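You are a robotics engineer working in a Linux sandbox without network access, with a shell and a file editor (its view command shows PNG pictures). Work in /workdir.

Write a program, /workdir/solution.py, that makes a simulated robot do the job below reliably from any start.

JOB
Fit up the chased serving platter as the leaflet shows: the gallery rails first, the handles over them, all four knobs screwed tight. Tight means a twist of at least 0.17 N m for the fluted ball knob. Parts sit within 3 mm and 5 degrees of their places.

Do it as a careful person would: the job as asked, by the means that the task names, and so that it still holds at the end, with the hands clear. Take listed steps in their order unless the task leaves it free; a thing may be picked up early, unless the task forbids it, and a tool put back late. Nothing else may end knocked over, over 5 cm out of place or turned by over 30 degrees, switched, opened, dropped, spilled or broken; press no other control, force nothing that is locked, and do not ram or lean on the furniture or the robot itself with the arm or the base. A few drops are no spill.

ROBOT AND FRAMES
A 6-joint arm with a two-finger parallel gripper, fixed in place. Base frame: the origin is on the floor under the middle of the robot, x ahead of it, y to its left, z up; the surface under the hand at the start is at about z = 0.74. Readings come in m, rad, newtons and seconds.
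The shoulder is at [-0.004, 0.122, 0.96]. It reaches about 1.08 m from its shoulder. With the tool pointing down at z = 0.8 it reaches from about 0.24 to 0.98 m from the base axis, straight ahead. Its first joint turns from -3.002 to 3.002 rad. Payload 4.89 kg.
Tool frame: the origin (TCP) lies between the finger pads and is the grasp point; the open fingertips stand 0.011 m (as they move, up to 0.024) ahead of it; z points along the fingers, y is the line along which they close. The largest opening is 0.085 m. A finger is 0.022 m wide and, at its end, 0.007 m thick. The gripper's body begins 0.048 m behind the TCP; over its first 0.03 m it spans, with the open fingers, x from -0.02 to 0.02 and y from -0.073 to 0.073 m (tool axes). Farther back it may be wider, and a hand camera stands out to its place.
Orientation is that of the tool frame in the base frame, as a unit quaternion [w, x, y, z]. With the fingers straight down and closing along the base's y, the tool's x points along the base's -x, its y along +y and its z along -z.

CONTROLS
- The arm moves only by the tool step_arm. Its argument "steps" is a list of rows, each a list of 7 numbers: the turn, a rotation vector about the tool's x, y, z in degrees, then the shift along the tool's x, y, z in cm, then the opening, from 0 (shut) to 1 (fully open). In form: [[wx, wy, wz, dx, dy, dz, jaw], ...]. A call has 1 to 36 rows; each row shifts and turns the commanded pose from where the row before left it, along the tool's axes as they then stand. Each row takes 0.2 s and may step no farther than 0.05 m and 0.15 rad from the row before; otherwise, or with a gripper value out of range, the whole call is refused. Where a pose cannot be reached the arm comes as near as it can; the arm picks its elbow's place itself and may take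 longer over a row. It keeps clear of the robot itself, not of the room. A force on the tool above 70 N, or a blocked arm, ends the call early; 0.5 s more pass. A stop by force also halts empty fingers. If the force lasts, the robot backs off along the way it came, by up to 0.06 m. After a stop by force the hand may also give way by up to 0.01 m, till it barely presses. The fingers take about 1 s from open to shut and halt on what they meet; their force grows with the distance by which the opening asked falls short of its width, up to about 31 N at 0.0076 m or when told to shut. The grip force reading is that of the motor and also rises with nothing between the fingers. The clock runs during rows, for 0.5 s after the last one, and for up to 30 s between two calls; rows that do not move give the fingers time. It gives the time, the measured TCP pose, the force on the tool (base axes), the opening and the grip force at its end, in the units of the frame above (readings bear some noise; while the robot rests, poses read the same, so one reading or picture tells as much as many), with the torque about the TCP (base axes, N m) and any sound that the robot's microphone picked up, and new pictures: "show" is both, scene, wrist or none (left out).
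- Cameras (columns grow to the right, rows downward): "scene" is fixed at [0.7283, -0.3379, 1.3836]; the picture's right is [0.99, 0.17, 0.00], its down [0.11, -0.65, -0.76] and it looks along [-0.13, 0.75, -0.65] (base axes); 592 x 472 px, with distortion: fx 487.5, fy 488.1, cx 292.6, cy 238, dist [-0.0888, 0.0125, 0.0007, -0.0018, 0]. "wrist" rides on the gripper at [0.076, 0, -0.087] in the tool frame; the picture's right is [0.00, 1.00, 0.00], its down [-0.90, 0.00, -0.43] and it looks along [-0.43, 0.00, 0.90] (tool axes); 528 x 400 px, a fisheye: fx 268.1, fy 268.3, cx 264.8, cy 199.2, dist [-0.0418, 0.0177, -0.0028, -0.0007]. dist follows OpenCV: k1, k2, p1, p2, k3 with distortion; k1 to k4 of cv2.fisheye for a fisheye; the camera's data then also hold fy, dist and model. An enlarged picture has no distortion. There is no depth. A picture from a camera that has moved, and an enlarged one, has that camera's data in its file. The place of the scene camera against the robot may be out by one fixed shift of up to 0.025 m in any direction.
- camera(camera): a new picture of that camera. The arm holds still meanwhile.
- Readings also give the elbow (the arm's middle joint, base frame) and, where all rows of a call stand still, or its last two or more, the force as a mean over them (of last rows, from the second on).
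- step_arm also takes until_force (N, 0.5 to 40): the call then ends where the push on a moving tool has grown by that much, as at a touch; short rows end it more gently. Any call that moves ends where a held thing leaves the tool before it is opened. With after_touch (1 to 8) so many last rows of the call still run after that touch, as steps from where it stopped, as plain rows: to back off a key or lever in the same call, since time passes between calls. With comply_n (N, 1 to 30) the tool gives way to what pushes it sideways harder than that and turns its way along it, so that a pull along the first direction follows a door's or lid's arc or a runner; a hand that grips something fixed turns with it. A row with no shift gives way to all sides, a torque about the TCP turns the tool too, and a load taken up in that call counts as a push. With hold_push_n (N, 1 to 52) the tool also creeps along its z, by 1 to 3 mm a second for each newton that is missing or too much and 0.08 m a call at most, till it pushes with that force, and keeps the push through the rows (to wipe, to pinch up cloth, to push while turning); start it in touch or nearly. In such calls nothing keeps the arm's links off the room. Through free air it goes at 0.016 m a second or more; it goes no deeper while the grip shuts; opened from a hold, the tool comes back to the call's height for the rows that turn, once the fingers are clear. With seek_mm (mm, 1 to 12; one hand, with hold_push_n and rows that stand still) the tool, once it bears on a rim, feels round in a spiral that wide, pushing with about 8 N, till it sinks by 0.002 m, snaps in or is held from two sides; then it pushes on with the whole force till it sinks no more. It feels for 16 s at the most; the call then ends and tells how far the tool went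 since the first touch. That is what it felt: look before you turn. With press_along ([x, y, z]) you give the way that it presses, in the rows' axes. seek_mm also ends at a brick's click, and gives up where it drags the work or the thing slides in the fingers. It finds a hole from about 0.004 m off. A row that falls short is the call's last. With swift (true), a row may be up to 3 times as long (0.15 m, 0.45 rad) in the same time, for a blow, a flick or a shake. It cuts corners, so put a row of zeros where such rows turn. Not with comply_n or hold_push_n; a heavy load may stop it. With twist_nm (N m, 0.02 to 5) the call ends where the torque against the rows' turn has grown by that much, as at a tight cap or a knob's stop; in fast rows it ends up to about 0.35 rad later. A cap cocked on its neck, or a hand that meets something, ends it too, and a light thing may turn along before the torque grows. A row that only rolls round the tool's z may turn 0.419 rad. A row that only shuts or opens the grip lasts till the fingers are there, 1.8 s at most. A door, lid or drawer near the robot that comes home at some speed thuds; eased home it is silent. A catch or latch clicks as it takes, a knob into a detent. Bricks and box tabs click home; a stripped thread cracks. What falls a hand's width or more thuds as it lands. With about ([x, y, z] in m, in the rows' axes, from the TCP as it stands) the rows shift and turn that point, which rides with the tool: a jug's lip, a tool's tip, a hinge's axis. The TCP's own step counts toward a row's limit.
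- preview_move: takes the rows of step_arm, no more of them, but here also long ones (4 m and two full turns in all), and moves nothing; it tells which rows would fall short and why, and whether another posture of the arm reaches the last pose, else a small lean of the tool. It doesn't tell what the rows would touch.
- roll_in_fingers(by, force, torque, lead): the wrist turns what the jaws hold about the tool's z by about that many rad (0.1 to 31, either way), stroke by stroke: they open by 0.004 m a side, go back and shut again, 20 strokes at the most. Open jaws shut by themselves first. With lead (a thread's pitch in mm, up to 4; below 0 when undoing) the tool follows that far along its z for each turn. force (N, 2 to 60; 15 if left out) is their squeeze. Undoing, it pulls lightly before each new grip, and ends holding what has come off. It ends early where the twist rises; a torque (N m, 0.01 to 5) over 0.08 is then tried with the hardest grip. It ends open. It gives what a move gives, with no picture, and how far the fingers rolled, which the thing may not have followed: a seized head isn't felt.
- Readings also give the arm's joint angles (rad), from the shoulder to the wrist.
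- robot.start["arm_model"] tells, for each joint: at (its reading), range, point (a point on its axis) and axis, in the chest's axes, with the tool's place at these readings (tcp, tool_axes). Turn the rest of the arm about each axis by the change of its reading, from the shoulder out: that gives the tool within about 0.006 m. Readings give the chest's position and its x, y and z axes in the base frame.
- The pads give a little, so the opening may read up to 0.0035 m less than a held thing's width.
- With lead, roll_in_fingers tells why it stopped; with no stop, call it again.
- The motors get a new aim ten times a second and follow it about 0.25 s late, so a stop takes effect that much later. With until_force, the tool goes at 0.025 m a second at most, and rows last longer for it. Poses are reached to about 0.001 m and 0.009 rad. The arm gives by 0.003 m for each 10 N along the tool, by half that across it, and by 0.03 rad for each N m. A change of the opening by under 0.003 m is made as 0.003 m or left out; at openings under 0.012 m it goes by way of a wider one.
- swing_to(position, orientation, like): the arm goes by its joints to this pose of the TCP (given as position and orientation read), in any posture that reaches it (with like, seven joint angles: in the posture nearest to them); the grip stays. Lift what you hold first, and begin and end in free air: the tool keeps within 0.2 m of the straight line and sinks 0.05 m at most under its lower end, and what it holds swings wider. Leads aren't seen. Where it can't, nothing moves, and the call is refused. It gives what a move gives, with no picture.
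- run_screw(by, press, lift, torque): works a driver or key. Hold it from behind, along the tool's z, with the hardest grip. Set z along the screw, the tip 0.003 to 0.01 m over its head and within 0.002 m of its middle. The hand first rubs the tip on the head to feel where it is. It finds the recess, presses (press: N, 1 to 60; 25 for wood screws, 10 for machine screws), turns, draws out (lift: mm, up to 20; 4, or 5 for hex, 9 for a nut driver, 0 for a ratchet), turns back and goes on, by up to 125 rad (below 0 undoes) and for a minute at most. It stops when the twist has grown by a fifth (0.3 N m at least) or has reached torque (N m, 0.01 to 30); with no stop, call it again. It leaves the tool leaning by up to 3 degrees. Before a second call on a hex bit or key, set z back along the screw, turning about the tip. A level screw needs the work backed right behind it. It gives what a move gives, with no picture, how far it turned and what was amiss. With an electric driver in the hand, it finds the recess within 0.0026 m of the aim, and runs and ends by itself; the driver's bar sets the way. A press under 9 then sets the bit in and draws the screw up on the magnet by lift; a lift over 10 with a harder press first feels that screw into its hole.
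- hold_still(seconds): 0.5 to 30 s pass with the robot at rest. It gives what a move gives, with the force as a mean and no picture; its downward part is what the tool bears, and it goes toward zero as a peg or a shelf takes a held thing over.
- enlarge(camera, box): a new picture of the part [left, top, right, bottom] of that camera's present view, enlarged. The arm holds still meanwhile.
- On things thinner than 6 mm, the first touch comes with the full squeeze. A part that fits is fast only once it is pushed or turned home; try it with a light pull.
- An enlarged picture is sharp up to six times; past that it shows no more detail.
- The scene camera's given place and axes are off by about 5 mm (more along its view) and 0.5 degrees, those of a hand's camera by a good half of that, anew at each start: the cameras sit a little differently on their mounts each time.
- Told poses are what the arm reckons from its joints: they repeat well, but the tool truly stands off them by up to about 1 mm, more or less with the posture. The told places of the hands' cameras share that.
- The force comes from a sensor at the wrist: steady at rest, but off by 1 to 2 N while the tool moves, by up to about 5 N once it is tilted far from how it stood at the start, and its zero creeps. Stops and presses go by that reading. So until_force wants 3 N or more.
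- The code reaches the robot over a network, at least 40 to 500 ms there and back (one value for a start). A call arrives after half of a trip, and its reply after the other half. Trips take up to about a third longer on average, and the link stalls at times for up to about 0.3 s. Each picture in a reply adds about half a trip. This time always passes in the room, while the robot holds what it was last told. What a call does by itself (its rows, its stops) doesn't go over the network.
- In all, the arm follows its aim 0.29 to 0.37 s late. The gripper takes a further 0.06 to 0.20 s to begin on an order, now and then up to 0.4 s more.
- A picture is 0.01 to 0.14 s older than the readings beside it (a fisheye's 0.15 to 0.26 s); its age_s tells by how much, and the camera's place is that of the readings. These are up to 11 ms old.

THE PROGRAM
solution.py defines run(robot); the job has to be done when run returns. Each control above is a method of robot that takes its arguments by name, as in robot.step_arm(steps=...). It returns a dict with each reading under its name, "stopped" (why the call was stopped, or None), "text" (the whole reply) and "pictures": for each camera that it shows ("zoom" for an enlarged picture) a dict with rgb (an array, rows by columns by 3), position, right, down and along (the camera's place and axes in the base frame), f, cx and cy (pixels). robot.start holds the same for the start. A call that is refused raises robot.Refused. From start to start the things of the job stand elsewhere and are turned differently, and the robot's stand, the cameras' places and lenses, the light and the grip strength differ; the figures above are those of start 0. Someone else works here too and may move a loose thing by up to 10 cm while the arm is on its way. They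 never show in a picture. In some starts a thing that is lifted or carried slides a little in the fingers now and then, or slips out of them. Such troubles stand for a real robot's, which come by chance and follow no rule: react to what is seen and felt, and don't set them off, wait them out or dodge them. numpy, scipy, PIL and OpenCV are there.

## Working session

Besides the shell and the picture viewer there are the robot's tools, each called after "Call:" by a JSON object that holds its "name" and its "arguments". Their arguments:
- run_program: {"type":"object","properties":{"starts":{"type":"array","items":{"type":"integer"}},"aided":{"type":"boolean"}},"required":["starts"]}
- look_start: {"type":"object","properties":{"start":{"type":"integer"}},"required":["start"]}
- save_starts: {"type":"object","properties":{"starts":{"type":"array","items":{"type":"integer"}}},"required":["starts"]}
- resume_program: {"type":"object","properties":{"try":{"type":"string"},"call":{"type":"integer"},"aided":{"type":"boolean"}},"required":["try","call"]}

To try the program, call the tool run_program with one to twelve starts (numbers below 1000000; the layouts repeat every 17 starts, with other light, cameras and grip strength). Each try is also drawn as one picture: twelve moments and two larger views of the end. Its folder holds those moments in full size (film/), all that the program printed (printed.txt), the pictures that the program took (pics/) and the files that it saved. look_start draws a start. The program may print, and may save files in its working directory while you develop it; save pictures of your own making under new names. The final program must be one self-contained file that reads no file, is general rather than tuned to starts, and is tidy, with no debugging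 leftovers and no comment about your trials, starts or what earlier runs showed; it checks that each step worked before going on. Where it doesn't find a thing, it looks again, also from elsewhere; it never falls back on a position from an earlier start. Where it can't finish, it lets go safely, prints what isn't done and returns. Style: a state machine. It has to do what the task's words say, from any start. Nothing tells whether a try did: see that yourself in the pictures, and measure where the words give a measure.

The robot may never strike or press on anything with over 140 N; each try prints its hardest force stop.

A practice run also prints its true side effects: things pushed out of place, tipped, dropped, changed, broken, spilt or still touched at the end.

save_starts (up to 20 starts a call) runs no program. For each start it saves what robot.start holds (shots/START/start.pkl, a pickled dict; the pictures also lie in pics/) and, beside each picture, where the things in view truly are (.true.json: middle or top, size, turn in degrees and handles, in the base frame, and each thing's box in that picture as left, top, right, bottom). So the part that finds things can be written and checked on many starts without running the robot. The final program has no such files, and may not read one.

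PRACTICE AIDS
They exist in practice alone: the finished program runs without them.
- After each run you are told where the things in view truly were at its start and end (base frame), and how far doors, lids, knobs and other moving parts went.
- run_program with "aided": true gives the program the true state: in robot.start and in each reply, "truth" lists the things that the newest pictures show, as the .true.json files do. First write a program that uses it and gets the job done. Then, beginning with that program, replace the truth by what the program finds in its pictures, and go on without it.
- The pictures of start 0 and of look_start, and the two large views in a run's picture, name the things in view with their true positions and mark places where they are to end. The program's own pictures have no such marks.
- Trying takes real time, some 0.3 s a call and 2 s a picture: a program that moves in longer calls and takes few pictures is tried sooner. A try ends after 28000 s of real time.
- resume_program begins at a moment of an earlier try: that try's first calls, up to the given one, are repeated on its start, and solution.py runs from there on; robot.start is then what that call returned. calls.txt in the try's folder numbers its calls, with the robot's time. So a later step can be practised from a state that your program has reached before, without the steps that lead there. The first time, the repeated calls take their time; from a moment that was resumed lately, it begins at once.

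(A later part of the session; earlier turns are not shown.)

```bash
cd /workdir && cat src/36_coarse.py src/40_robot.py
```

```text
def find_board(picture):
    """The felt board's pose from the scene camera, or None."""
    x, y = np.meshgrid(np.arange(-0.2, 1.2, 0.005), np.arange(-1.2, 1.2, 0.005))
    points = np.dstack([x, y, 0 * x + TABLE_Z + BOARD_THICK])
    local = Pose(picture["position"], frame(picture["right"], picture["along"])).local(points)
    flat = local[..., :2] / np.maximum(local[..., 2:], 1e-3)
    square = np.minimum((flat ** 2).sum(-1, keepdims=True), 1.2)
    flat *= 1 + picture["dist"][0] * square + picture["dist"][1] * square ** 2
    pixels = (flat * picture["f"] + [picture["cx"], picture["cy"]]).astype(np.float32)
    rgb = cv2.remap(cv2.GaussianBlur(picture["rgb"], (0, 0), 1), pixels, None, cv2.INTER_LINEAR).astype(float)
    green = (rgb[..., 1] > 1.03 * rgb[..., ::2].max(-1) + 1) & (np.hypot(x, y) < 1.2)
    green = cv2.morphologyEx(green.astype(np.uint8), cv2.MORPH_OPEN, np.ones((3, 3)))
    if not green.any():
        return None
    _, labels = cv2.connectedComponents(cv2.dilate(green, np.ones((45, 45))))
    felt = (green > 0) & (labels == np.bincount(labels[green > 0]).argmax())
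    middle, (width, length), angle = cv2.minAreaRect(points[felt][:, :2].astype(np.float32))
    across = np.radians(angle + (0 if width < length else 90))
    yaw = bearing(middle) + wrap(across - bearing(middle), np.pi)
    return Pose(np.array([*middle, TABLE_Z + BOARD_THICK]), frame(heading(yaw), UP))


def thin_out(found, apart):
    """Of entries (score, point, ...) that lie close together, only the best."""
    kept = []
    for entry in sorted(found, key=lambda entry: -entry[0]):
        if all(np.linalg.norm(entry[1] - other[1]) > apart for other in kept):
            kept.append(entry)
    return kept


def spot_round_things(views, plane):
    """For each kind, the places near the plane, as (score, point), that look like its eyes or like a knob."""
    found = {RAIL: [], HANDLE: [], KNOB: []}
    cells = plane.at([[x, y, 0] for x in np.arange(-4, 7) * 0.08 for y in np.arange(-9, 10) * 0.08])
    for view in views:
        for cell in cells[view.holds(cells, -20)]:
            patch, gold = (Patch(view, Pose(cell, plane.R), 0.062, 0.0006, mix, crisp=0.5) for mix in (VIVID, GOLD))
            holes = np.maximum(*(patch.match(circle(patch.plane, r, 24), 0.044) for r in (HOLE_RADIUS, SINK_RADIUS)))
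            for kind in (RAIL, HANDLE):
                rims = patch.match(circle(patch.plane, kind.rim, 32), 0.044)
                found[kind] += patch.peaks(np.minimum(maximum_filter(rims, 2), holes), 4, least=0.42)
            outline = knob_outline(cell, UP, view.camera.p, 48)
            scores = 0.65 * patch.match(outline, 0.044) + 0.35 * gold.match(outline, 0.044, bright=-1)
            found[KNOB] += patch.peaks(scores, 4, least=0.42)
    return {kind: thin_out(places, 0.016) for kind, places in found.items()}


def pair_eyes(eyes, mosaic, kind):
    """Rough poses, as (score, middle, part), of parts that join two of the eyes by a straight bar."""
    found = []
    for k, (first_score, a) in enumerate(eyes):
        for second_score, b in eyes[:k]:
            if abs(np.linalg.norm(b - a) - kind.span) < 0.013:
                pose = Pose((a + b) / 2 - kind.top * UP, frame(b - a, UP))
                lines = [stroke(*mosaic.plane.p * UP + ([a, b] + side * pose.R[:, 1]) * [1, 1, 0], 24)[2:-2]
                         for side in np.linspace(-0.009, 0.009, 13)]
                bar = np.mean(np.max([mosaic.support(line) for line in lines], axis=0))
                found.append((min(first_score, second_score, bar), pose.p, Part(kind, pose)))
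    return [entry for entry in found if entry[0] > 0.42]


def spot_parts(views, plane):
    """Rough poses of all parts that the views seem to show near the plane, as (score, middle, part)."""
    places = spot_round_things(views, plane)
    mosaic = Mosaic(views, plane, 0.6, 0.0015, VIVID)
    bars = pair_eyes(places[RAIL], mosaic, RAIL) + pair_eyes(places[HANDLE], mosaic, HANDLE)
    eyes = [eye for _, _, part in bars for eye in part.features]
    return bars + [(score, point, Part(KNOB, Pose(point - KNOB.top * UP, np.eye(3)))) for score, point in places[KNOB]
                   if score > 0.62 or all(np.linalg.norm(point - eye) > 0.014 for eye in eyes)]


def spot_platter(views, board):
    """The rough pose of the platter (the middle of its studs' tips), or None."""
    mosaic = Mosaic(views, board.shifted((PLATTER_HEIGHT - STUD_HEIGHT - 0.003) * UP), 0.6, 0.003, GOLD)
    score, pose = mosaic.search(rectangle(PLATE_SIZE, 0.012, 0.015), np.radians(np.arange(0, 180, 2)), 0.4, bright=1)[0]
    return pose.shifted(STUD_HEIGHT * UP) if score > 0.45 else None


def refine_board(views, board):
    mosaic = Mosaic(views, board, 0.5, 0.002, VIVID)
    score, pose = mosaic.search(rectangle(BOARD_SIZE - 0.002, 0.02), np.radians(np.arange(-4, 4.1, 0.4)), 0.05)[0]
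    return pose if score > 0.35 else board


# ---------------------------------------------------------------- the robot

MAX_OPENING = 0.085
FINGERTIP = 0.024               # ahead of the TCP, with the fingers shut
HAND_LENGTH = 0.242             # from the wrist's middle to the TCP
WRIST_LINK = 0.0997
SIDE_OFFSET = 0.133             # of the wrist from the arm's plane
STRETCH = (0.30, 0.812)         # how near and how far the wrist may be from the shoulder
ROLL_LIMIT = 2.85
HEADROOM = 0.095                # nothing on the board stands higher than this


class Trouble(Exception):
    """A step did not work out."""


def swing_of(z):
    """The shortest turn that takes straight down to z, as a rotation vector."""
    return unit(np.cross(-UP, z) + 1e-12) * angle_between(-UP, z)


class Arm:
    """Moves the tool and keeps the newest reading."""

    def __init__(self, robot):
        self.robot = robot
        self.shoulder = np.add(robot.start["chest position"], robot.start["arm_model"]["point"][0])
        self.opening = min(robot.start["width"], MAX_OPENING)
        self.take(robot.start)

    def take(self, reading, aim=None):
        """Note a reading. The next rows count from aim if the tool is there, else from where it is."""
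        self.reading = reading
        self.pose = Pose(np.array(reading["position"]), Rotation.from_quat(np.roll(reading["orientation"], -1)).as_matrix())
        self.aim = aim if aim and not reading["stopped"] and self.pose.near(aim, 0.0012, 0.009) else self.pose

    def plane_of(self, tool):
        """The bearing of the arm's plane for a pose of the tool."""
        wrist = tool.p - HAND_LENGTH * tool.R[:, 2] - self.shoulder
        return bearing(wrist) - np.arcsin(min(1.0, SIDE_OFFSET / np.hypot(*wrist[:2])))

    def wrist_of(self, tool):
        """The wrist's three joints for a pose of the tool, from the hand to the forearm."""
        side = heading(self.plane_of(tool) + np.pi / 2)
        links = [HAND_LENGTH * tool.R[:, 2], WRIST_LINK * unit(np.cross(tool.R[:, 2], side)), SIDE_OFFSET * side]
        return tool.p - np.cumsum(links, axis=0)

    def roll_of(self, tool):
        """How far the hand is rolled from the middle of its range."""
        upright = turn(-swing_of(tool.R[:, 2])) @ tool.R
        return wrap(bearing(-upright[:, 0]) - self.plane_of(tool))

    def reaches(self, tool):
        stretch = np.linalg.norm(self.wrist_of(tool)[-1] - self.shoulder)
        return STRETCH[0] < stretch < STRETCH[1] and abs(self.roll_of(tool)) < ROLL_LIMIT

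    def path(self, start, goal, step):
        """Poses along a straight line, with the hand rolling the way that its range allows."""
        ends = np.array([[*pose.p, *swing_of(pose.R[:, 2]), self.plane_of(pose) + self.roll_of(pose)]
                         for pose in (start, goal)])
        way = ends[1] - ends[0]
        count = max(np.linalg.norm(way[:3]) / step, (np.linalg.norm(way[3:6]) + abs(way[6])) / 0.13, 1)
        return [Pose(x[:3], turn(x[3:6]) @ tool_axes(x[6])) for x in np.linspace(*ends, int(np.ceil(count)) + 1)[1:]]

    def drive(self, goals, step, **options):
        """Run through the goals. False if a force or a limit of the arm ended the move."""
        poses = [self.aim]
        for goal in goals:
            poses += self.path(poses[-1], goal, step)
        rows = [[*np.degrees(rotvec_of(a.R.T @ b.R)), *100 * a.local(b.p), self.opening / MAX_OPENING]
                for a, b in zip(poses, poses[1:])]
        for first in range(0, len(rows), 36):
            steps = np.array(rows[first:first + 36]).tolist()
            aim = poses[first + len(steps)]
            self.take(self.robot.step_arm(steps=steps, **options), aim)
            if self.reading["stopped"] or not self.pose.near(aim, 0.006, 0.05):
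                return False
        return True

    def move(self, *goals, step=0.035):
        """Go through free air, and come to rest."""
        if not self.drive([*goals, goals[-1]], step):
            raise Trouble(self.reading["stopped"] or "the arm fell short of its goal")

    def settle(self, goal):
        """Go to a pose as exactly as the arm can."""
        for _ in range(3):
            self.move(goal, step=0.015)
            if self.aim is not self.pose:
                return

    def feel(self, goal, force, step=0.002):
        """Go slowly toward the goal. True if the tool touched something on the way."""
        return not self.drive([goal], step, until_force=force)

    def grip(self, opening):
        """Open or shut the fingers. Gives the width at which they end."""
        self.opening = opening
        self.drive([self.aim], 1.0)
        return self.reading["width"]


class Camera:
    """Takes enlarged pictures with the hand camera."""

    def __init__(self, robot, arm):
        self.robot, self.arm, self.mount = robot, arm, CAMERA
        self.lens = robot.start["pictures"]["wrist"]

    def look(self, point, half):
        """A view of all that lies within about half of the point."""
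        lens, local = self.lens, (self.arm.pose * self.mount).local(point)
        off = angle_between(local, UP)
        pixel = unit(local[:2]) * lens["f"] * off * np.polyval([*lens["dist"][::-1], 1], off ** 2) + [lens["cx"], lens["cy"]]
        size = np.array(lens["rgb"].shape[1::-1])
        half = np.clip(lens["f"] * np.arctan(half / np.linalg.norm(local)), 44, size.min() / 2)
        pixel = np.clip(pixel, half, size - half)
        reply = self.robot.enlarge(camera="wrist", box=[int(c) for c in (*pixel - half, *pixel + half)])
        return View.of(reply["pictures"]["zoom"], self.mount)


def hand_boxes(opening):
    """The fingers, their links, the hand and its camera as boxes in the tool's axes: lower and upper corners."""
    half = opening / 2
    boxes = [([-0.011, half, 0.0], [0.011, half + 0.008, FINGERTIP]),
             ([-0.011, half, -0.02], [0.011, half + 0.02, 0.002]),
             ([-0.02, half, -0.045], [0.02, half + 0.04, -0.02]),
             ([-0.03, 0.0, -0.09], [0.03, 0.07, -0.045]),
             ([-0.05, 0.0, -0.3], [0.05, 0.05, -0.09]),
             ([0.04, 0.0, -0.12], [0.105, 0.02, -0.07])]
    return np.array(boxes).transpose(1, 0, 2)


def clearance(tool, opening, obstacles):
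    """How far the hand keeps from the obstacles' points."""
    local = tool.local(obstacles)[:, None]
    local[..., 1] = np.abs(local[..., 1])
    lower, upper = hand_boxes(opening)
    return float(np.linalg.norm(np.maximum(0, np.maximum(lower - local, local - upper)), axis=-1).min())


class Bench:
    """The felt board, and the room about it in which the arm works. Its x points away from the robot."""

    def __init__(self, arm, board):
        self.arm, self.board = arm, board

    @property
    def yaw(self):
        return bearing(self.board.R[:, 0])

    def allows(self, tool):
        """Whether the arm reaches the pose with its wrist clear of the table, the leaflet and the walls."""
        wrist = self.board.local(self.arm.wrist_of(tool))
        return (self.arm.reaches(tool) and np.abs(wrist[:, 1]).max() < BOARD_SIZE[1] / 2 + 0.05
                and wrist[:, 2].min() > 0.08 and np.all(wrist[:, 0] < 0.08 + 0.6 * wrist[:, 2]))

    def leaned(self, tool, pivot):
        """The tool's pose, swung about the pivot by as little as it takes to be allowed. None if nothing does."""
        outward = unit((pivot - self.arm.shoulder) * [1, 1, 0])
        endward = self.board.R[:, 1] * np.sign(self.board.local(pivot)[1])
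        for lean in np.arange(0, 0.65, 0.03):
            for way in (outward, unit(outward + endward), endward, self.board.R[:, 0]):
                swung = tool.swung(lean * np.cross(way, UP), pivot)
                if self.allows(swung):
                    return swung
        return None

    def easy_yaw(self, yaw, point):
        """Of a yaw and its opposite, the one that rolls the hand less at that point."""
        plane = self.arm.plane_of(Pose(point, tool_axes(0)))
        return plane + wrap(yaw - plane, np.pi)

    def above(self, tool, hang=FINGERTIP):
        """The pose over this one at which all that reaches hang below the TCP clears the things on the board."""
        raised = tool.shifted(UP * max(0.0, self.board.p[2] + HEADROOM + hang - tool.p[2]))
        return self.leaned(raised, raised.p) or raised

    def travel(self, goal, hang=FINGERTIP, bulky=False):
        """Go up and across to the pose above the goal. A bulky load is turned over the middle of the board."""
        way = [self.above(self.arm.aim, hang), self.above(goal, hang)]
        if bulky:
            between = self.arm.path(*way, 0.01)
            middle = between[len(between) // 2]
            way.insert(1, middle.shifted(-self.board.R[:, 0] * max(0.0, self.board.local(middle.p)[0])))
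        self.arm.move(*way)

    def stand(self, target, yaw, height, back, side=0.0, orbit=0.0):
        """Bring the camera to a place from which it sees the target, behind and beside it as seen along yaw."""
        axes = tool_axes(yaw)
        eye = target + height * UP - back * heading(yaw) + side * heading(yaw + np.pi / 2)
        tool = self.leaned(Pose(eye - axes @ CAMERA.p, axes).swung(orbit * heading(yaw), target), target)
        if tool:
            self.travel(tool)
        return tool is not None
```

```bash
cd /workdir && cat src/50_inspect.py src/60_job.py
```

```text
# ---------------------------------------------------------------- finding and measuring

ANYHOW = (0.03, 0.03, 0.02, 0.1, 0.1, 0.3)      # how far a pose may be off: shifts, then turns
BARELY = (0.002, 0.002, 0.0002, 0.001, 0.001, 0.004)


class Inspector:
    """Takes the hand camera to where it can see, and makes poses of what it sees."""

    def __init__(self, robot, arm, bench):
        self.arm, self.bench, self.camera = arm, bench, Camera(robot, arm)
        self.surveys = 0

    def survey(self):
        """Look the whole work place over, each time from other places. Gives the platter's and the parts' rough poses."""
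        rows, columns = (((-0.11, 0.13), np.linspace(-0.39, 0.39, 4)),
                         ((-0.13, 0.06, 0.24), np.linspace(-0.48, 0.48, 5)))[self.surveys % 2]
        views = []
        for k, row in enumerate(rows):
            for column in columns[::(-1) ** k]:
                target = self.bench.board.at([row, column, 0])
                if self.bench.stand(target, self.bench.yaw, 0.33, 0.04):
                    views.append(self.camera.look(target, 0.17))
        self.surveys += 1
        board = self.bench.board = refine_board(views, self.bench.board)
        return spot_platter(views, board), spot_parts(views, board.shifted(0.01 * UP))

    def platter(self, guess, knobbed):
        """The platter's exact pose, from its studs and the knobs that are on. None if it is not there.

        The first time, more views are taken, and they also tell how the camera sits on the hand.
        """
        first = self.camera.mount is CAMERA
        model = STUDS + np.outer(knobbed, UP) * (KNOB.seat + KNOB.top)
        yaw = self.arm.plane_of(Pose(guess.p, tool_axes(0)))
        views = []
        for roll, orbit in [(0, 0.3), (0, -0.3)] + first * [(2.1, 0), (0, 0), (-2.1, 0)]:
            if self.bench.stand(guess.p, yaw + roll, 0.3, 0.055, orbit=orbit):
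                views += [(k, self.camera.look(guess.at(model[k]), 0.03)) for k in range(4)]
        pose = guess
        for reach in (0.016, 0.003):
            seen = [(k, (spot_knob if knobbed[k] else find_stud)(view, pose.at(model[k]), pose.R[:, 2], reach))
                    for k, view in views]
            pose, mount, kept = fit_pose(pose, model, [entry for entry in seen if entry[1]], ANYHOW, CAMERA if first else None)
            for _, view in views:
                view.mount = mount or view.mount
        trace("platter", len(kept), len(views), pose.p, np.degrees(rotvec_of(pose.R)), mount and mount.p - CAMERA.p)  #dbg
        if len(kept) < 0.6 * len(views) or len({k for k, _ in kept}) < 3:
            return None
        self.camera.mount = mount or self.camera.mount
        return pose

    def platter_from_here(self, platter, studs):
        """The platter's pose, trued up by those of the studs that show from here. None if it has been moved."""
        seen = [(k, find_stud(self.camera.look(platter.at(STUDS[k]), 0.015), platter.at(STUDS[k]), platter.R[:, 2], 0.005))
                for k in studs]
        pose, _, kept = fit_pose(platter, STUDS, [entry for entry in seen if entry[1]], BARELY)
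        trace("check", len(kept), len(studs), [s and round(s.score, 2) for _, s in seen], 1e3 * (pose.p - platter.p), np.degrees(rotvec_of(platter.R.T @ pose.R)))  #dbg
        return pose if len(kept) == len(studs) else None

    def part(self, guess, on_studs=False):
        """A part's exact pose, or None if it is not about where it is thought to be."""
        return self.knob(guess) if guess.kind is KNOB else self.bar(guess, on_studs)

    def bar(self, guess, on_studs):
        kind, middle = guess.kind, guess.features.mean(0)
        yaw = self.bench.easy_yaw(bearing(guess.pose.R[:, 0]), middle)
        axis = guess.pose.R[:, 2] if on_studs else UP
        start = Pose(middle - kind.top * axis, frame(guess.pose.R[:, 0], axis))
        model = start.local(Part(kind, start).features)
        seen = []
        for side in (0.05, -0.05):
            if self.bench.stand(middle, yaw, 0.12 + 0.6 * kind.span, kind.span / 2 - 0.03, side):
                for k, eye in enumerate(start.at(model)):
                    view = self.camera.look(eye, 0.03)
                    seen.append((k, find_rim(view, eye, axis, kind.rim, 0.01) if on_studs
                                 else find_eye(view, eye, axis, kind.rim, 0.016)))
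        pose, _, kept = fit_pose(start, model, [entry for entry in seen if entry[1]], (0.03, 0.03, 0.02, 1e-4, 0.2, 0.3))
        trace(kind.name, len(kept), [s and (round(s.score, 2), round(s.sunk, 2)) for _, s in seen], pose.p, 1e3 * (pose.p - start.p))  #dbg
        if len(kept) < 3:
            return None
        if kind is RAIL and np.mean([sighting.sunk for _, sighting in kept]) > 0.075:
            pose = pose.nudged([0, 0, kind.top, np.pi, 0, 0])
        return Part(kind, pose)

    def knob(self, guess):
        middle = guess.features[0]
        yaw = self.arm.plane_of(Pose(middle, tool_axes(0)))
        views = [self.camera.look(middle, 0.032) for back, side in ((0.07, 0.06), (-0.01, 0), (0.07, -0.06))
                 if self.bench.stand(middle, yaw, 0.2, back, side)]
        if len(views) < 2:
            return None
        middle, axis, score = find_knob(views, middle, 0.016)
        trace("knob", round(score, 2), middle, axis, 1e3 * (middle - guess.features[0]))  #dbg
        if score < 0.35:
            return None
        axis = UP if angle_between(axis, UP) < 0.6 else axis
        return Part(KNOB, Pose(middle - KNOB.top * axis, frame(np.array([0.6, 0.8, 0.01]), axis)))

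    def glimpse(self, part, reach):
        """Sight a knob, or the eye of a bar that is nearest the camera. Gives where it should be, and the sighting."""
        point = max(part.features, key=lambda feature: self.arm.pose.local(feature)[0])
        view, axis = self.camera.look(point, part.kind.rim + reach), part.pose.R[:, 2]
        if part.kind is KNOB:
            return point, spot_knob(view, point, axis, reach)
        return point, find_eye(view, point, axis * np.sign(axis[2]), part.kind.rim, reach)

    def still_there(self, part):
        point, sighting = self.glimpse(part, 0.008)
        trace("still", sighting and (round(sighting.score, 2), 1e3 * sighting.miss(point)))  #dbg
        return sighting is not None and np.linalg.norm(sighting.miss(point)) < 0.002

    def in_hand(self, kind, held):
        """How the part really lies in the fingers, or None if it lies too badly to be fitted."""
        part = Part(kind, self.arm.pose * held)
        point, sighting = self.glimpse(part, 0.012)
        if sighting is None:
            trace("in hand: not seen")  #dbg
            return None
        tool = sighting.view.tool
        expected = self.arm.pose.local(point)
        if kind is KNOB:
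            seen = tool.local(sighting.view.onto(sighting.point, tool.at(expected), tool.R[:, 2]))
        else:
            seen = tool.local(sighting.point)
        slid = seen - expected
        trace("in hand", round(sighting.score, 2), 1e3 * slid, self.arm.reading["width"])  #dbg
        if np.linalg.norm(slid) > (0.002 if kind is KNOB else 0.008):
            return None
        return held.shifted(slid * [1, 0, 0])


# ---------------------------------------------------------------- the job

TIGHT = 0.27                    # N m with which the knobs are pulled up
PITCH = 0.00125                 # how far a knob travels in one turn
LEAD_IN = 0.003                 # how far a knob drops over its stud before the thread takes


@dataclass
class Seat:
    """Where a part belongs, in the platter's axes, and on which studs."""
    kind: Kind
    studs: tuple
    filled: bool = False

    def pose(self, platter):
        tips = STUDS[list(self.studs)]
        along = tips[-1] - tips[0] if self.kind.span else np.array([1.0, 0, 0])
        return platter * Pose(tips.mean(0) + self.kind.seat * UP, frame(along, UP))


class State(Enum):
    BEGIN = auto()
    SURVEY = auto()
    CHOOSE = auto()
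    LOCATE = auto()
    GRASP = auto()
    PUT_DOWN = auto()
    ALIGN = auto()
    SLIP_ON = auto()
    SCREW_ON = auto()
    INSPECT = auto()
    RECOVER = auto()
    FINISH = auto()


class Job:
    """The state machine. Each state is the method of its name, and gives the next state."""

    def __init__(self, robot):
        self.robot, self.arm = robot, Arm(robot)
        self.bench = self.inspector = self.platter = None
        self.seats = ([Seat(RAIL, (0, 1)), Seat(RAIL, (2, 3)), Seat(HANDLE, (1, 2)), Seat(HANDLE, (3, 0))]
                      + [Seat(KNOB, (k,)) for k in range(4)])
        self.loose = []         # (score, part) of what the last survey showed and has not been taken up yet
        self.seat = None        # the seat in work
        self.part = None        # the part for it
        self.held = None        # that part's pose in the tool's axes, while it is in the fingers
        self.visits = Counter()

    def run(self):
        state = State.BEGIN
        while state is not State.FINISH and self.visits[state] < 14:
            self.visits[state] += 1
            trace("==", state.name, self.arm.reading["clock"], len(self.robot.log))  #dbg
            try:
                state = getattr(self, state.name.lower())()
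            except (Trouble, self.robot.Refused) as trouble:  #dbg
                trace("TROUBLE", trouble, self.arm.pose.p)  #dbg
                state = State.RECOVER
        self.finish()

    # ------------------------------------------------------------ helpers

    @property
    def hang(self):
        return max(FINGERTIP, self.part.kind.hold[1]) if self.held else FINGERTIP

    def holding(self):
        return self.held is not None and self.arm.reading["width"] > 0.5 * self.part.kind.width

    def obstacles(self):
        """Points on all that is known to stand about, but for the part in work."""
        x, y = np.meshgrid(*(np.linspace(-size / 2, size / 2, 20) for size in PLATE_SIZE))
        points = [self.platter.at(np.column_stack([x.ravel(), y.ravel(), 0 * x.ravel() - STUD_HEIGHT]))]
        points += [self.platter.at(stroke(tip, tip - STUD_HEIGHT * UP, 5)) for tip in STUDS]
        points += [Part(seat.kind, seat.pose(self.platter)).points() for seat in self.seats if seat.filled]
        points += [part.points() for score, part in self.loose if score > 0.5]
        return np.vstack(points)

    def on_platter(self, part):
        """Whether a rough sighting is just of something that is fitted already."""
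        fitted = [Part(seat.kind, seat.pose(self.platter)) for seat in self.seats if seat.filled]
        return any(other.kind is part.kind and np.linalg.norm((other.pose.p - part.pose.p)[:2]) < 0.03 for other in fitted)

    def let_go(self, by=0.012):
        """Open the fingers a little and draw them off along their length."""
        self.held = None
        self.arm.grip(min(MAX_OPENING, self.arm.reading["width"] + by))
        self.arm.move(self.arm.aim.nudged([0, 0, -0.03, 0, 0, 0]), step=0.01)

    def grips_for(self, part):
        """Poses of the tool that take the part: squarely if it stands, else so that it can be stood up."""
        kind, up = part.kind, part.pose.R[:, 2]
        if kind is KNOB and part.tilt > 0.6:
            tcp = part.features[0]
            return [Pose(tcp, tool_axes(bearing(-up) + skew, 0.2)).nudged([0, 0, -0.0135, 0, 0, 0])
                    for skew in (0, 0.3, -0.3)]
        if kind is KNOB:
            return [Pose(part.pose.p + kind.hold[1] * UP, tool_axes(yaw)) for yaw in np.arange(24) * np.pi / 12]
        stance = part.pose if part.tilt < 0.8 else part.pose.nudged([0, 0, kind.top, np.pi, 0, 0])
        return [stance.nudged([0, 0, 0, 0, 0, yaw]) * Pose(np.array([kind.hold[0], 0, kind.hold[1]]), tool_axes(0))
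                for yaw in (0, np.pi)]

    def plan_grip(self):
        """The pose and opening that take the part with the most room, the least lean and the least roll."""
        part, options = self.part, []
        obstacles = self.obstacles()
        if part.features[:, 2].min() - part.kind.top < self.bench.board.p[2] - 0.004:
            obstacles = np.vstack([obstacles] + [self.bench.board.at(line) for inset in (0, 0.02, 0.04)
                                                 for line in rectangle(BOARD_SIZE - inset, 0.008)])
        for square in self.grips_for(part):
            tool = self.bench.leaned(square, square.at([0, 0, 0.012]))
            for opening in (part.kind.opening, part.kind.width + 0.009) if tool else ():
                room = min(0.008, clearance(tool, opening, obstacles))
                merit = room + 0.1 * opening - 0.02 * angle_between(tool.R[:, 2], square.R[:, 2])
                options.append((merit - 0.0003 * abs(self.arm.roll_of(tool)), tool, opening, tool.near(square, 1, 1e-3)))
        if not options:
            raise Trouble(f"a {part.kind.name} is out of reach")
        return max(options, key=lambda option: option[0])[1:]

    def plan_rest(self):
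        """A pose of the tool that sets the held part down on free felt, as upright as the hand can turn it."""
        kind, up = self.part.kind, self.held.R[:, 2]
        inverted = up[2] > 0.9
        way = unit(np.array([0, 1, 0]) if inverted else up * [1, 1, 0] + 1e-9)
        tilt = min(angle_between(up, -UP), 0.35 if way[0] < -0.4 else 1.08 if kind is KNOB else 0.96)
        level = Pose(np.zeros(3), tool_axes(0) @ turn(tilt * np.cross(-UP, way)).T)
        points = Part(kind, level * self.held).points()
        level = level.shifted(-np.append(points[:, :2].mean(0), points[:, 2].min()))
        points += level.p
        obstacles, board = self.obstacles(), self.bench.board
        ground = cKDTree(obstacles[:, :2])
        options = []
        for yaw in np.arange(24) * np.pi / 12:
            for x in np.linspace(-0.1, 0.1, 5):
                for y in np.linspace(-0.33, 0.33, 23):
                    spot = board * Pose(np.array([x, y, 0]), turn(yaw * UP))
                    edge = (BOARD_SIZE / 2 - np.abs(board.local(spot.at(points))[:, :2])).min()
                    room = min(3 * edge, ground.query(spot.at(points[::4])[:, :2])[0].min() - 0.01)
                    tool = spot * level
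                    if room > 0.005 and self.bench.allows(tool) and self.arm.reaches(Pose(spot.p + 0.2 * UP, tool_axes(self.bench.yaw))):
                        room = min(0.05, room, 2 * clearance(tool, kind.opening, obstacles))
                        options.append((room - 0.02 * np.linalg.norm(tool.p - self.arm.pose.p)
                                        - 0.002 * abs(self.arm.roll_of(tool)), tool))
        if not options:
            raise Trouble("there is no free place on the felt")
        return max(options, key=lambda option: option[0])[1]

    def tool_at_seat(self):
        """The pose of the tool with the held part on its seat, the way round that is easiest for the arm."""
        seat = self.seat.pose(self.platter)
        yaws = np.arange(24) * np.pi / 12 if self.seat.kind is KNOB else (0, np.pi)
        tools = [seat.nudged([0, 0, 0, 0, 0, yaw]) * self.held.inverse() for yaw in yaws]
        return min(tools, key=lambda tool: abs(self.arm.roll_of(tool)))

    # ------------------------------------------------------------ states

    def begin(self):
        """Find the board, and come in over it at the height at which the hand starts."""
        picture = self.robot.start["pictures"]["scene"] if self.visits[State.BEGIN] == 1 \
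            else self.robot.camera(camera="scene")["pictures"]["scene"]
        board = find_board(picture)
        if board is None:
            return State.BEGIN
        self.bench = Bench(self.arm, board)
        self.inspector = Inspector(self.robot, self.arm, self.bench)
        self.arm.move(Pose(board.at([-0.1, 0, self.arm.pose.p[2] - board.p[2]]), self.arm.pose.R))
        return State.SURVEY

    def survey(self):
        """Find the platter and the loose parts."""
        self.arm.grip(MAX_OPENING)
        guess, found = self.inspector.survey()
        if guess and self.platter and guess.R[:, 0] @ self.platter.R[:, 0] < 0:
            guess = guess.nudged([0, 0, 0, 0, 0, np.pi])
        platter = guess and self.inspector.platter(guess, [seat.filled for seat in self.seats[4:]])
        if platter is None:
            return State.SURVEY
        self.platter = platter
        self.loose = [(score, part) for score, _, part in found if not self.on_platter(part)]
        trace([(p.kind.name[0], round(s, 2), p.pose.p[:2].round(3).tolist()) for s, p in self.loose])  #dbg
        return State.CHOOSE

    def choose(self):
        """Take the next empty seat, in the leaflet's order, and the likeliest part for it."""
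        self.seat = next((seat for seat in self.seats if not seat.filled), None)
        if self.seat is None:
            return State.FINISH
        fitting = [k for k, (_, part) in enumerate(self.loose) if part.kind is self.seat.kind]
        if not fitting:
            return State.SURVEY
        self.part = self.loose.pop(max(fitting, key=lambda k: self.loose[k][0]))[1]
        return State.LOCATE

    def locate(self):
        """Measure the part from close by."""
        self.arm.grip(MAX_OPENING)
        self.part = self.inspector.part(self.part)
        return State.GRASP if self.part else State.CHOOSE

    def grasp(self):
        """Take the part and lift it."""
        arm, part = self.arm, self.part
        tool, opening, square = self.plan_grip()
        arm.opening = opening
        self.bench.travel(tool)
        if not self.inspector.still_there(part):
            return State.LOCATE
        arm.move(tool.nudged([0, 0, -0.045, 0, 0, 0]))
        if arm.feel(tool, 6, step=0.004):
            trace("touched on the way down", 1e3 * tool.local(arm.pose.p), arm.reading["ft_force"])  #dbg
            if tool.local(arm.pose.p)[2] < -0.009:
                arm.move(self.bench.above(arm.aim))
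                return State.LOCATE
            arm.move(arm.aim.nudged([0, 0, -0.0015, 0, 0, 0]))
        held = arm.pose.inverse() * part.pose
        width = arm.grip(0.0)
        trace("grip", width, arm.reading["finger_force"], arm.reading["ft_force"], held.p * 1e3)  #dbg
        if width < 0.5 * part.kind.width:
            raise Trouble(f"the fingers missed the {part.kind.name}")
        self.held = held.shifted([0, -held.p[1] if square and part.tilt < 0.6 else 0, 0])
        arm.move(arm.aim.shifted(0.02 * UP), self.bench.above(arm.aim, self.hang), step=0.015)
        steady = part.kind is not KNOB or part.pose.p[2] > self.bench.board.p[2] - 0.003
        return State.ALIGN if square and steady and part.tilt < 0.6 else State.PUT_DOWN

    def put_down(self):
        """Set the held part down on the felt, turned toward upright, to take it up anew."""
        arm, kind = self.arm, self.part.kind
        tool = self.plan_rest()
        trace("rest", self.bench.board.local(tool.p), tool.R[:, 2], arm.roll_of(tool))  #dbg
        self.bench.travel(tool, self.hang, kind is not KNOB)
        arm.move(tool.shifted(0.02 * UP), step=0.02)
        touched = arm.feel(tool.shifted(-0.006 * UP), 4)
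        trace("down", touched, 1e3 * (arm.pose.p - tool.p), arm.reading["ft_force"])  #dbg
        pose = arm.pose * self.held
        self.let_go(0.008)
        self.part = Part(kind, Pose(pose.p, frame(pose.R[:, 0] + 0.01, UP)))
        return State.LOCATE

    def align(self):
        """Carry the part over its seat, and measure both again."""
        arm, kind = self.arm, self.seat.kind
        tool = self.tool_at_seat()
        near = max(self.seat.studs, key=lambda k: tool.local(self.platter.at(STUDS[k]))[0])
        studs, aside = [near], np.zeros(3)
        if kind is not KNOB:
            inward = np.sign(tool.local(self.platter.p)[1])
            aside = np.array([-0.05 if kind is HANDLE else 0, 0.035 * inward, 0])
            studs = self.seat.studs if kind is HANDLE else [near, 3 - near]
        self.bench.travel(tool.shifted(tool.R @ aside), self.hang, kind is not KNOB)
        platter = self.inspector.platter_from_here(self.platter, studs)
        held = self.inspector.in_hand(kind, self.held)
        if platter is None or held is None:
            return State.PUT_DOWN
        self.platter, self.held = platter, held
        entry = self.tool_at_seat().shifted((0.005 - kind.seat) * platter.R[:, 2])
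        arm.move(self.bench.above(entry, self.hang))
        arm.settle(entry)
        trace("entry", 1e3 * (arm.pose.p - entry.p), np.degrees(rotvec_of(entry.R.T @ arm.pose.R)), arm.reading["ft_force"])  #dbg
        return State.SCREW_ON if kind is KNOB else State.SLIP_ON

    def height_over_seat(self):
        return self.seat.pose(self.platter).local(self.arm.pose.at(self.held.p))[2]

    def slip_on(self):
        """Lower a rail or a handle over its two studs."""
        arm, axis = self.arm, self.platter.R[:, 2]
        for _ in range(3):
            touched = arm.feel(arm.aim.shifted(-(self.height_over_seat() + 0.0015) * axis), 7)
            trace("slip", touched, 1e3 * self.height_over_seat(), arm.reading["ft_force"], arm.reading["moment"])  #dbg
            if self.height_over_seat() < 0.003:
                self.let_go()
                return State.INSPECT
        arm.move(arm.aim.shifted((0.01 - self.seat.kind.seat - self.height_over_seat()) * axis), step=0.004)
        return State.ALIGN

    def screw_on(self):
        """Set a knob on its stud and turn it till it is tight."""
        arm, axis = self.arm, self.platter.R[:, 2]
        touched = arm.feel(arm.aim.shifted(-0.011 * axis), 3.5, step=0.001)
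        depth = -KNOB.seat - self.height_over_seat()
        trace("knob on", touched, 1e3 * depth, arm.reading["ft_force"])  #dbg
        if depth < LEAD_IN / 2:
            arm.move(arm.aim.shifted(0.01 * axis))
            return State.ALIGN
        start, rolled = arm.aim, 0.0
        self.held = None
        while rolled < 9 * 2 * np.pi:
            reply = self.robot.roll_in_fingers(by=7.0, force=15, torque=TIGHT, lead=1000 * PITCH)
            arm.take(reply)
            arm.opening = reply["width"]
            rolled += float(reply["fingers rolled"])
            trace("roll", round(rolled, 1), reply["strokes"], 1e3 * start.local(arm.pose.p), round(np.degrees(angle_between(arm.pose.R[:, 2], -axis)), 1), round(arm.roll_of(arm.pose), 2), reply["stopped"], reply["text"].split("strokes:")[1][3:])  #dbg
            if "twist" in reply["text"]:
                break
            arm.settle(start.shifted(-axis * min(rolled / (2 * np.pi) * PITCH, -KNOB.seat - LEAD_IN)))
        self.let_go(0.003)
        return State.INSPECT

    def inspect(self):
        """Check that the part sits where it belongs."""
        self.arm.move(self.bench.above(self.arm.aim))
        self.arm.grip(MAX_OPENING)
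        seated = Part(self.seat.kind, self.seat.pose(self.platter))
        self.part = self.inspector.part(seated, on_studs=True)
        if self.part is None:
            return State.SURVEY
        trace("seated?", 1e3 * (self.part.features - seated.features))  #dbg
        if np.abs(self.part.features - seated.features).max() > 0.0025:
            return State.SURVEY
        self.seat.filled = True
        self.visits.clear()
        return State.CHOOSE

    def recover(self):
        """After a stop, a slip or a miss: get clear, and start again from what is there."""
        self.arm.drive([self.arm.aim], 1.0)
        if self.holding():
            return State.PUT_DOWN
        self.let_go()
        return State.SURVEY

    def finish(self):
        """Put down what is still held, take the hand away and tell what is not done."""
        if self.bench:
            self.bench.travel(Pose(self.bench.board.at([-0.1, 0, 0.25]), tool_axes(self.bench.yaw)))
        undone = Counter(seat.kind.name for seat in self.seats if not seat.filled)
        print("Not fitted: " + ", ".join(f"{count} x {name}" for name, count in undone.items()) if undone else "The platter is fitted up.")


def run(robot):
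    Job(robot).run()
```

```bash
cd /workdir && cat dev.py load.py mont.py; ls runs runs/010_start41 runs/010_start41/film; cut -c1-220 runs/010_start41/trace.txt | sed -n '1,60p'
```

```text
import pickle, json, numpy as np, cv2, glob, os
from mont import mont
np.set_printoptions(precision=4,suppress=True,linewidth=200)
def loadpic(path):
    d=json.load(open(path[:-4]+'.json'))
    for k in ('position','right','down','along','dist'):
        if k in d: d[k]=np.array(d[k],float)
    d['rgb']=cv2.imread(path)[:,:,::-1].copy()
    return d
def start(i): return pickle.load(open(f'shots/{i}/start.pkl','rb'))
def truth(i):
    out={}
    for c in ('scene','wrist'):
        for t in json.load(open(f'shots/{i}/pics/000_{c}.true.json'))['things']: out[(t['name'],tuple(t['centre']))]=t
    return list(out.values())
def save(name,rgb): cv2.imwrite(name,np.clip(rgb,0,255).astype(np.uint8)[:,:,::-1] if rgb.ndim==3 else np.clip(rgb,0,255).astype(np.uint8))
def datasets(pat='runs/00[78]_*/data.pkl'):
    for f in sorted(glob.glob(pat),key=lambda f:int(f.split('start')[1].split('/')[0])):
        yield int(f.split('start')[1].split('/')[0]),pickle.load(open(f,'rb'))
def log(d):
    L=pickle.load(open(d+'/log.pkl','rb'))
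    F={c:iter(sorted(glob.glob('%s/pics/*_%s.png'%(d,c)),key=lambda f:int(os.path.basename(f).split('_')[0]))) for c in ('scene','wrist','zoom')}
    for i,(n,k,r) in enumerate(L):
        for c,p in r['pictures'].items():
            p['file']=next(F[c]); p['rgb']=cv2.imread(p['file'])[:,:,::-1].copy()
    return L
def runs(pat): return sorted(glob.glob('/workdir/runs/'+pat),key=lambda f:int(f.split('start')[1]))
def things(L,upto=None):
    out={}
    for n,k,r in L[:upto]:
        for t in r.get('truth') or []:
            key=[q for q in out if q[0]==t['name'] and np.linalg.norm(np.subtract(q[1],t['centre']))<0.004]
            out[key[0] if key else (t['name'],tuple(t['centre']))]=t
    return list(out.values())
import glob
from dev import *
exec(''.join(open(f).read() for f in sorted(glob.glob('/workdir/src/*.py'))))
import sys, cv2, numpy as np
def mont(files, out, cols=3, scale=1.0, labels=None):
    ims=[cv2.imread(f) if isinstance(f,str) else f for f in files]
    if scale!=1: ims=[cv2.resize(i,None,fx=scale,fy=scale,interpolation=cv2.INTER_AREA if scale<1 else cv2.INTER_CUBIC) for i in ims]
    h=max(i.shape[0] for i in ims); w=max(i.shape[1] for i in ims)
    rows=(len(ims)+cols-1)//cols
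    M=np.zeros((rows*h,cols*w,3),np.uint8)
    for k,im in enumerate(ims):
        im=im.copy()
        if im.ndim==2: im=cv2.cvtColor(im,cv2.COLOR_GRAY2BGR)
        lab=labels[k] if labels else (files[k].split('/')[-1][:-4] if isinstance(files[k],str) else str(k))
        cv2.putText(im,lab,(4,14),0,0.45,(0,255,255),1)
        M[(k//cols)*h:(k//cols)*h+im.shape[0],(k%cols)*w:(k%cols)*w+im.shape[1]]=im
    cv2.imwrite(out,M)
if __name__=='__main__':
    mont(sys.argv[4:], sys.argv[1], int(sys.argv[2]), float(sys.argv[3]))
runs:
002_start8
003_start8
004_start10
005_start0
006_start3
007_start17
007_start27
008_start18
008_start19
008_start20
008_start21
008_start22
008_start23
008_start24
008_start25
008_start28
008_start29
008_start30
008_start31
009_start34
009_start35
009_start36
009_start37
009_start38
009_start42
009_start44
009_start45
009_start46
009_start47
009_start48
009_start49
010_start39
010_start41

runs/010_start41:
calls.txt
film
film.png
log.pkl
pics
printed.txt
solution.py
trace.txt

runs/010_start41/film:
00_0s.png
01_60s.png
02_114s.png
03_162s.png
04_253s.png
05_495s.png
06_829s.png
07_1140s.png
08_1455s.png
09_1720s.png
10_2181s.png
11_2644s.png
== BEGIN 0.0 1
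== SURVEY 1.6 2
platter 20 20 [0.6068 0.4523 0.7997] [ 0.04  0.04 75.95] [-0.   -0.    0.01]
[('r', 0.66, [0.725, 0.279]), ('r', 0.62, [0.426, 0.538]), ('h', 0.69, [0.38, 0.579]), ('h', 0.66, [0.913, 0.234]), ('k', 0.82, [0.791, 0.114]), ('k', 0.81, [0.249, 0.527]), ('k', 0.81, [0.771, 0.246]), ('k', 0.79, [0.41
== CHOOSE 65.3 44
== LOCATE 65.3 44
rail 4 [(0.91, 0.01), (0.84, 0.02), (0.91, 0.01), (0.85, 0.02)] [0.7236 0.2787 0.7504] [-1.41 -0.43  8.37]
== GRASP 76.3 51
still (0.91, array([-0.1492,  0.5799]))
grip 0.0031 22.1 [0.3, -1.2, 0.0] [-26.9    0.56  28.16]
== ALIGN 88.9 57
check 2 2 [0.99, 0.88] [-0.13 -0.46  0.05] [-0.    0.01 -0.03]
in hand 0.75 [-0.66  0.79 -5.18] 0.0031
entry [ 0.67  0.2  -0.76] [0.1  0.09 0.09] [0.1, -0.6, -1.9]
== SLIP_ON 95.9 63
slip True 2.153 [0.3, -1.0, 0.6] [0.08, 0.08, 0.04]
== INSPECT 104.3 66
rail 4 [(0.54, 0.0), (0.78, 0.0), (0.52, 0.0), (0.79, 0.0)] [0.5371 0.4695 0.7645] [0.3  0.12 0.16]
seated? [[ 0.9   0.03 -0.27]
 [-0.27  0.33  0.6 ]]
== CHOOSE 112.5 74
== LOCATE 112.5 74
rail 4 [(0.91, 0.01), (0.88, 0.02), (0.91, 0.0), (0.79, 0.02)] [0.4288 0.5335 0.7504] [ 2.96 -4.94  8.37]
== GRASP 119.5 81
still (0.91, array([-0.246 ,  0.7767]))
grip 0.0031 22.5 [-0.2, -1.4, 1.4] [-26.98  -0.75  28.23]
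== ALIGN 132.1 87
check 2 2 [0.96, 0.92] [-0.11  0.46  0.05] [ 0.    0.01 -0.03]
in hand 0.79 [ 0.39 -0.22 -1.3 ] 0.0031
entry [-0.08  0.96 -0.2 ] [-0.03 -0.41  0.07] [0.3, -1.5, -2.0]
== SLIP_ON 139.1 93
slip False 0.1088 [-0.7, -1.3, 2.3] [0.05, 0.06, 0.02]
== INSPECT 147.6 96
rail 4 [(0.78, 0.0), (0.58, 0.0), (0.73, 0.0), (0.51, 0.0)] [0.676  0.4365 0.7636] [-0.38  1.75 -0.66]
seated? [[-0.09  1.55 -1.54]
 [-0.74  1.71  0.22]]
== CHOOSE 155.8 104
== LOCATE 155.8 104
handle 4 [(0.88, 0.02), (0.89, 0.0), (0.88, 0.02), (0.9, 0.01)] [0.3793 0.5759 0.7505] [-0.95 -3.25 -2.49]
== GRASP 164.1 111
still (0.92, array([0.259 , 0.1849]))
grip 0.0125 26.2 [0.0, -1.2, 0.0] [-0.21 -0.06 49.39]
== ALIGN 176.3 117
check 2 2 [0.97, 0.58] [ 0.42  0.81 -0.02] [ 0.   -0.    0.11]
in hand 0.82 [ 0.36 -0.92 -0.32] 0.0125
entry [ 0.52  0.57 -0.62] [ 0.31  0.03 -0.07] [0.4, -1.3, -1.4]
== SLIP_ON 183.9 123
slip False 0.1822 [0.0, -0.7, -1.5] [0.12, 0.0, 0.01]
== INSPECT 190.6 126
handle 4 [(0.79, 0.0), (0.76, 0.0), (0.85, 0.0), (0.79, 0.0)] [0.5769 0.3346 0.7826] [-0.57 -0.1   0.29]
seated? [[-0.58 -0.38  0.89]
 [-0.45  0.15 -0.3 ]]
== CHOOSE 198.1 134
== LOCATE 198.1 134
handle 4 [(0.9, 0.02), (0.9, 0.01), (0.87, 0.02), (0.91, 0.0)] [0.9143 0.2317 0.7504] [ 1.28 -2.13 -2.6 ]
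== GRASP 205.4 141
still (0.91, array([ 0.2582, -0.0534]))
grip 0.0125 25.6 [0.0, -1.1, -0.1] [-0.72 -0.1  49.29]
== ALIGN 217.8 147
check 2 2 [0.76, 0.9] [-0.29  0.39  0.06] [-0.   -0.01  0.05]
```

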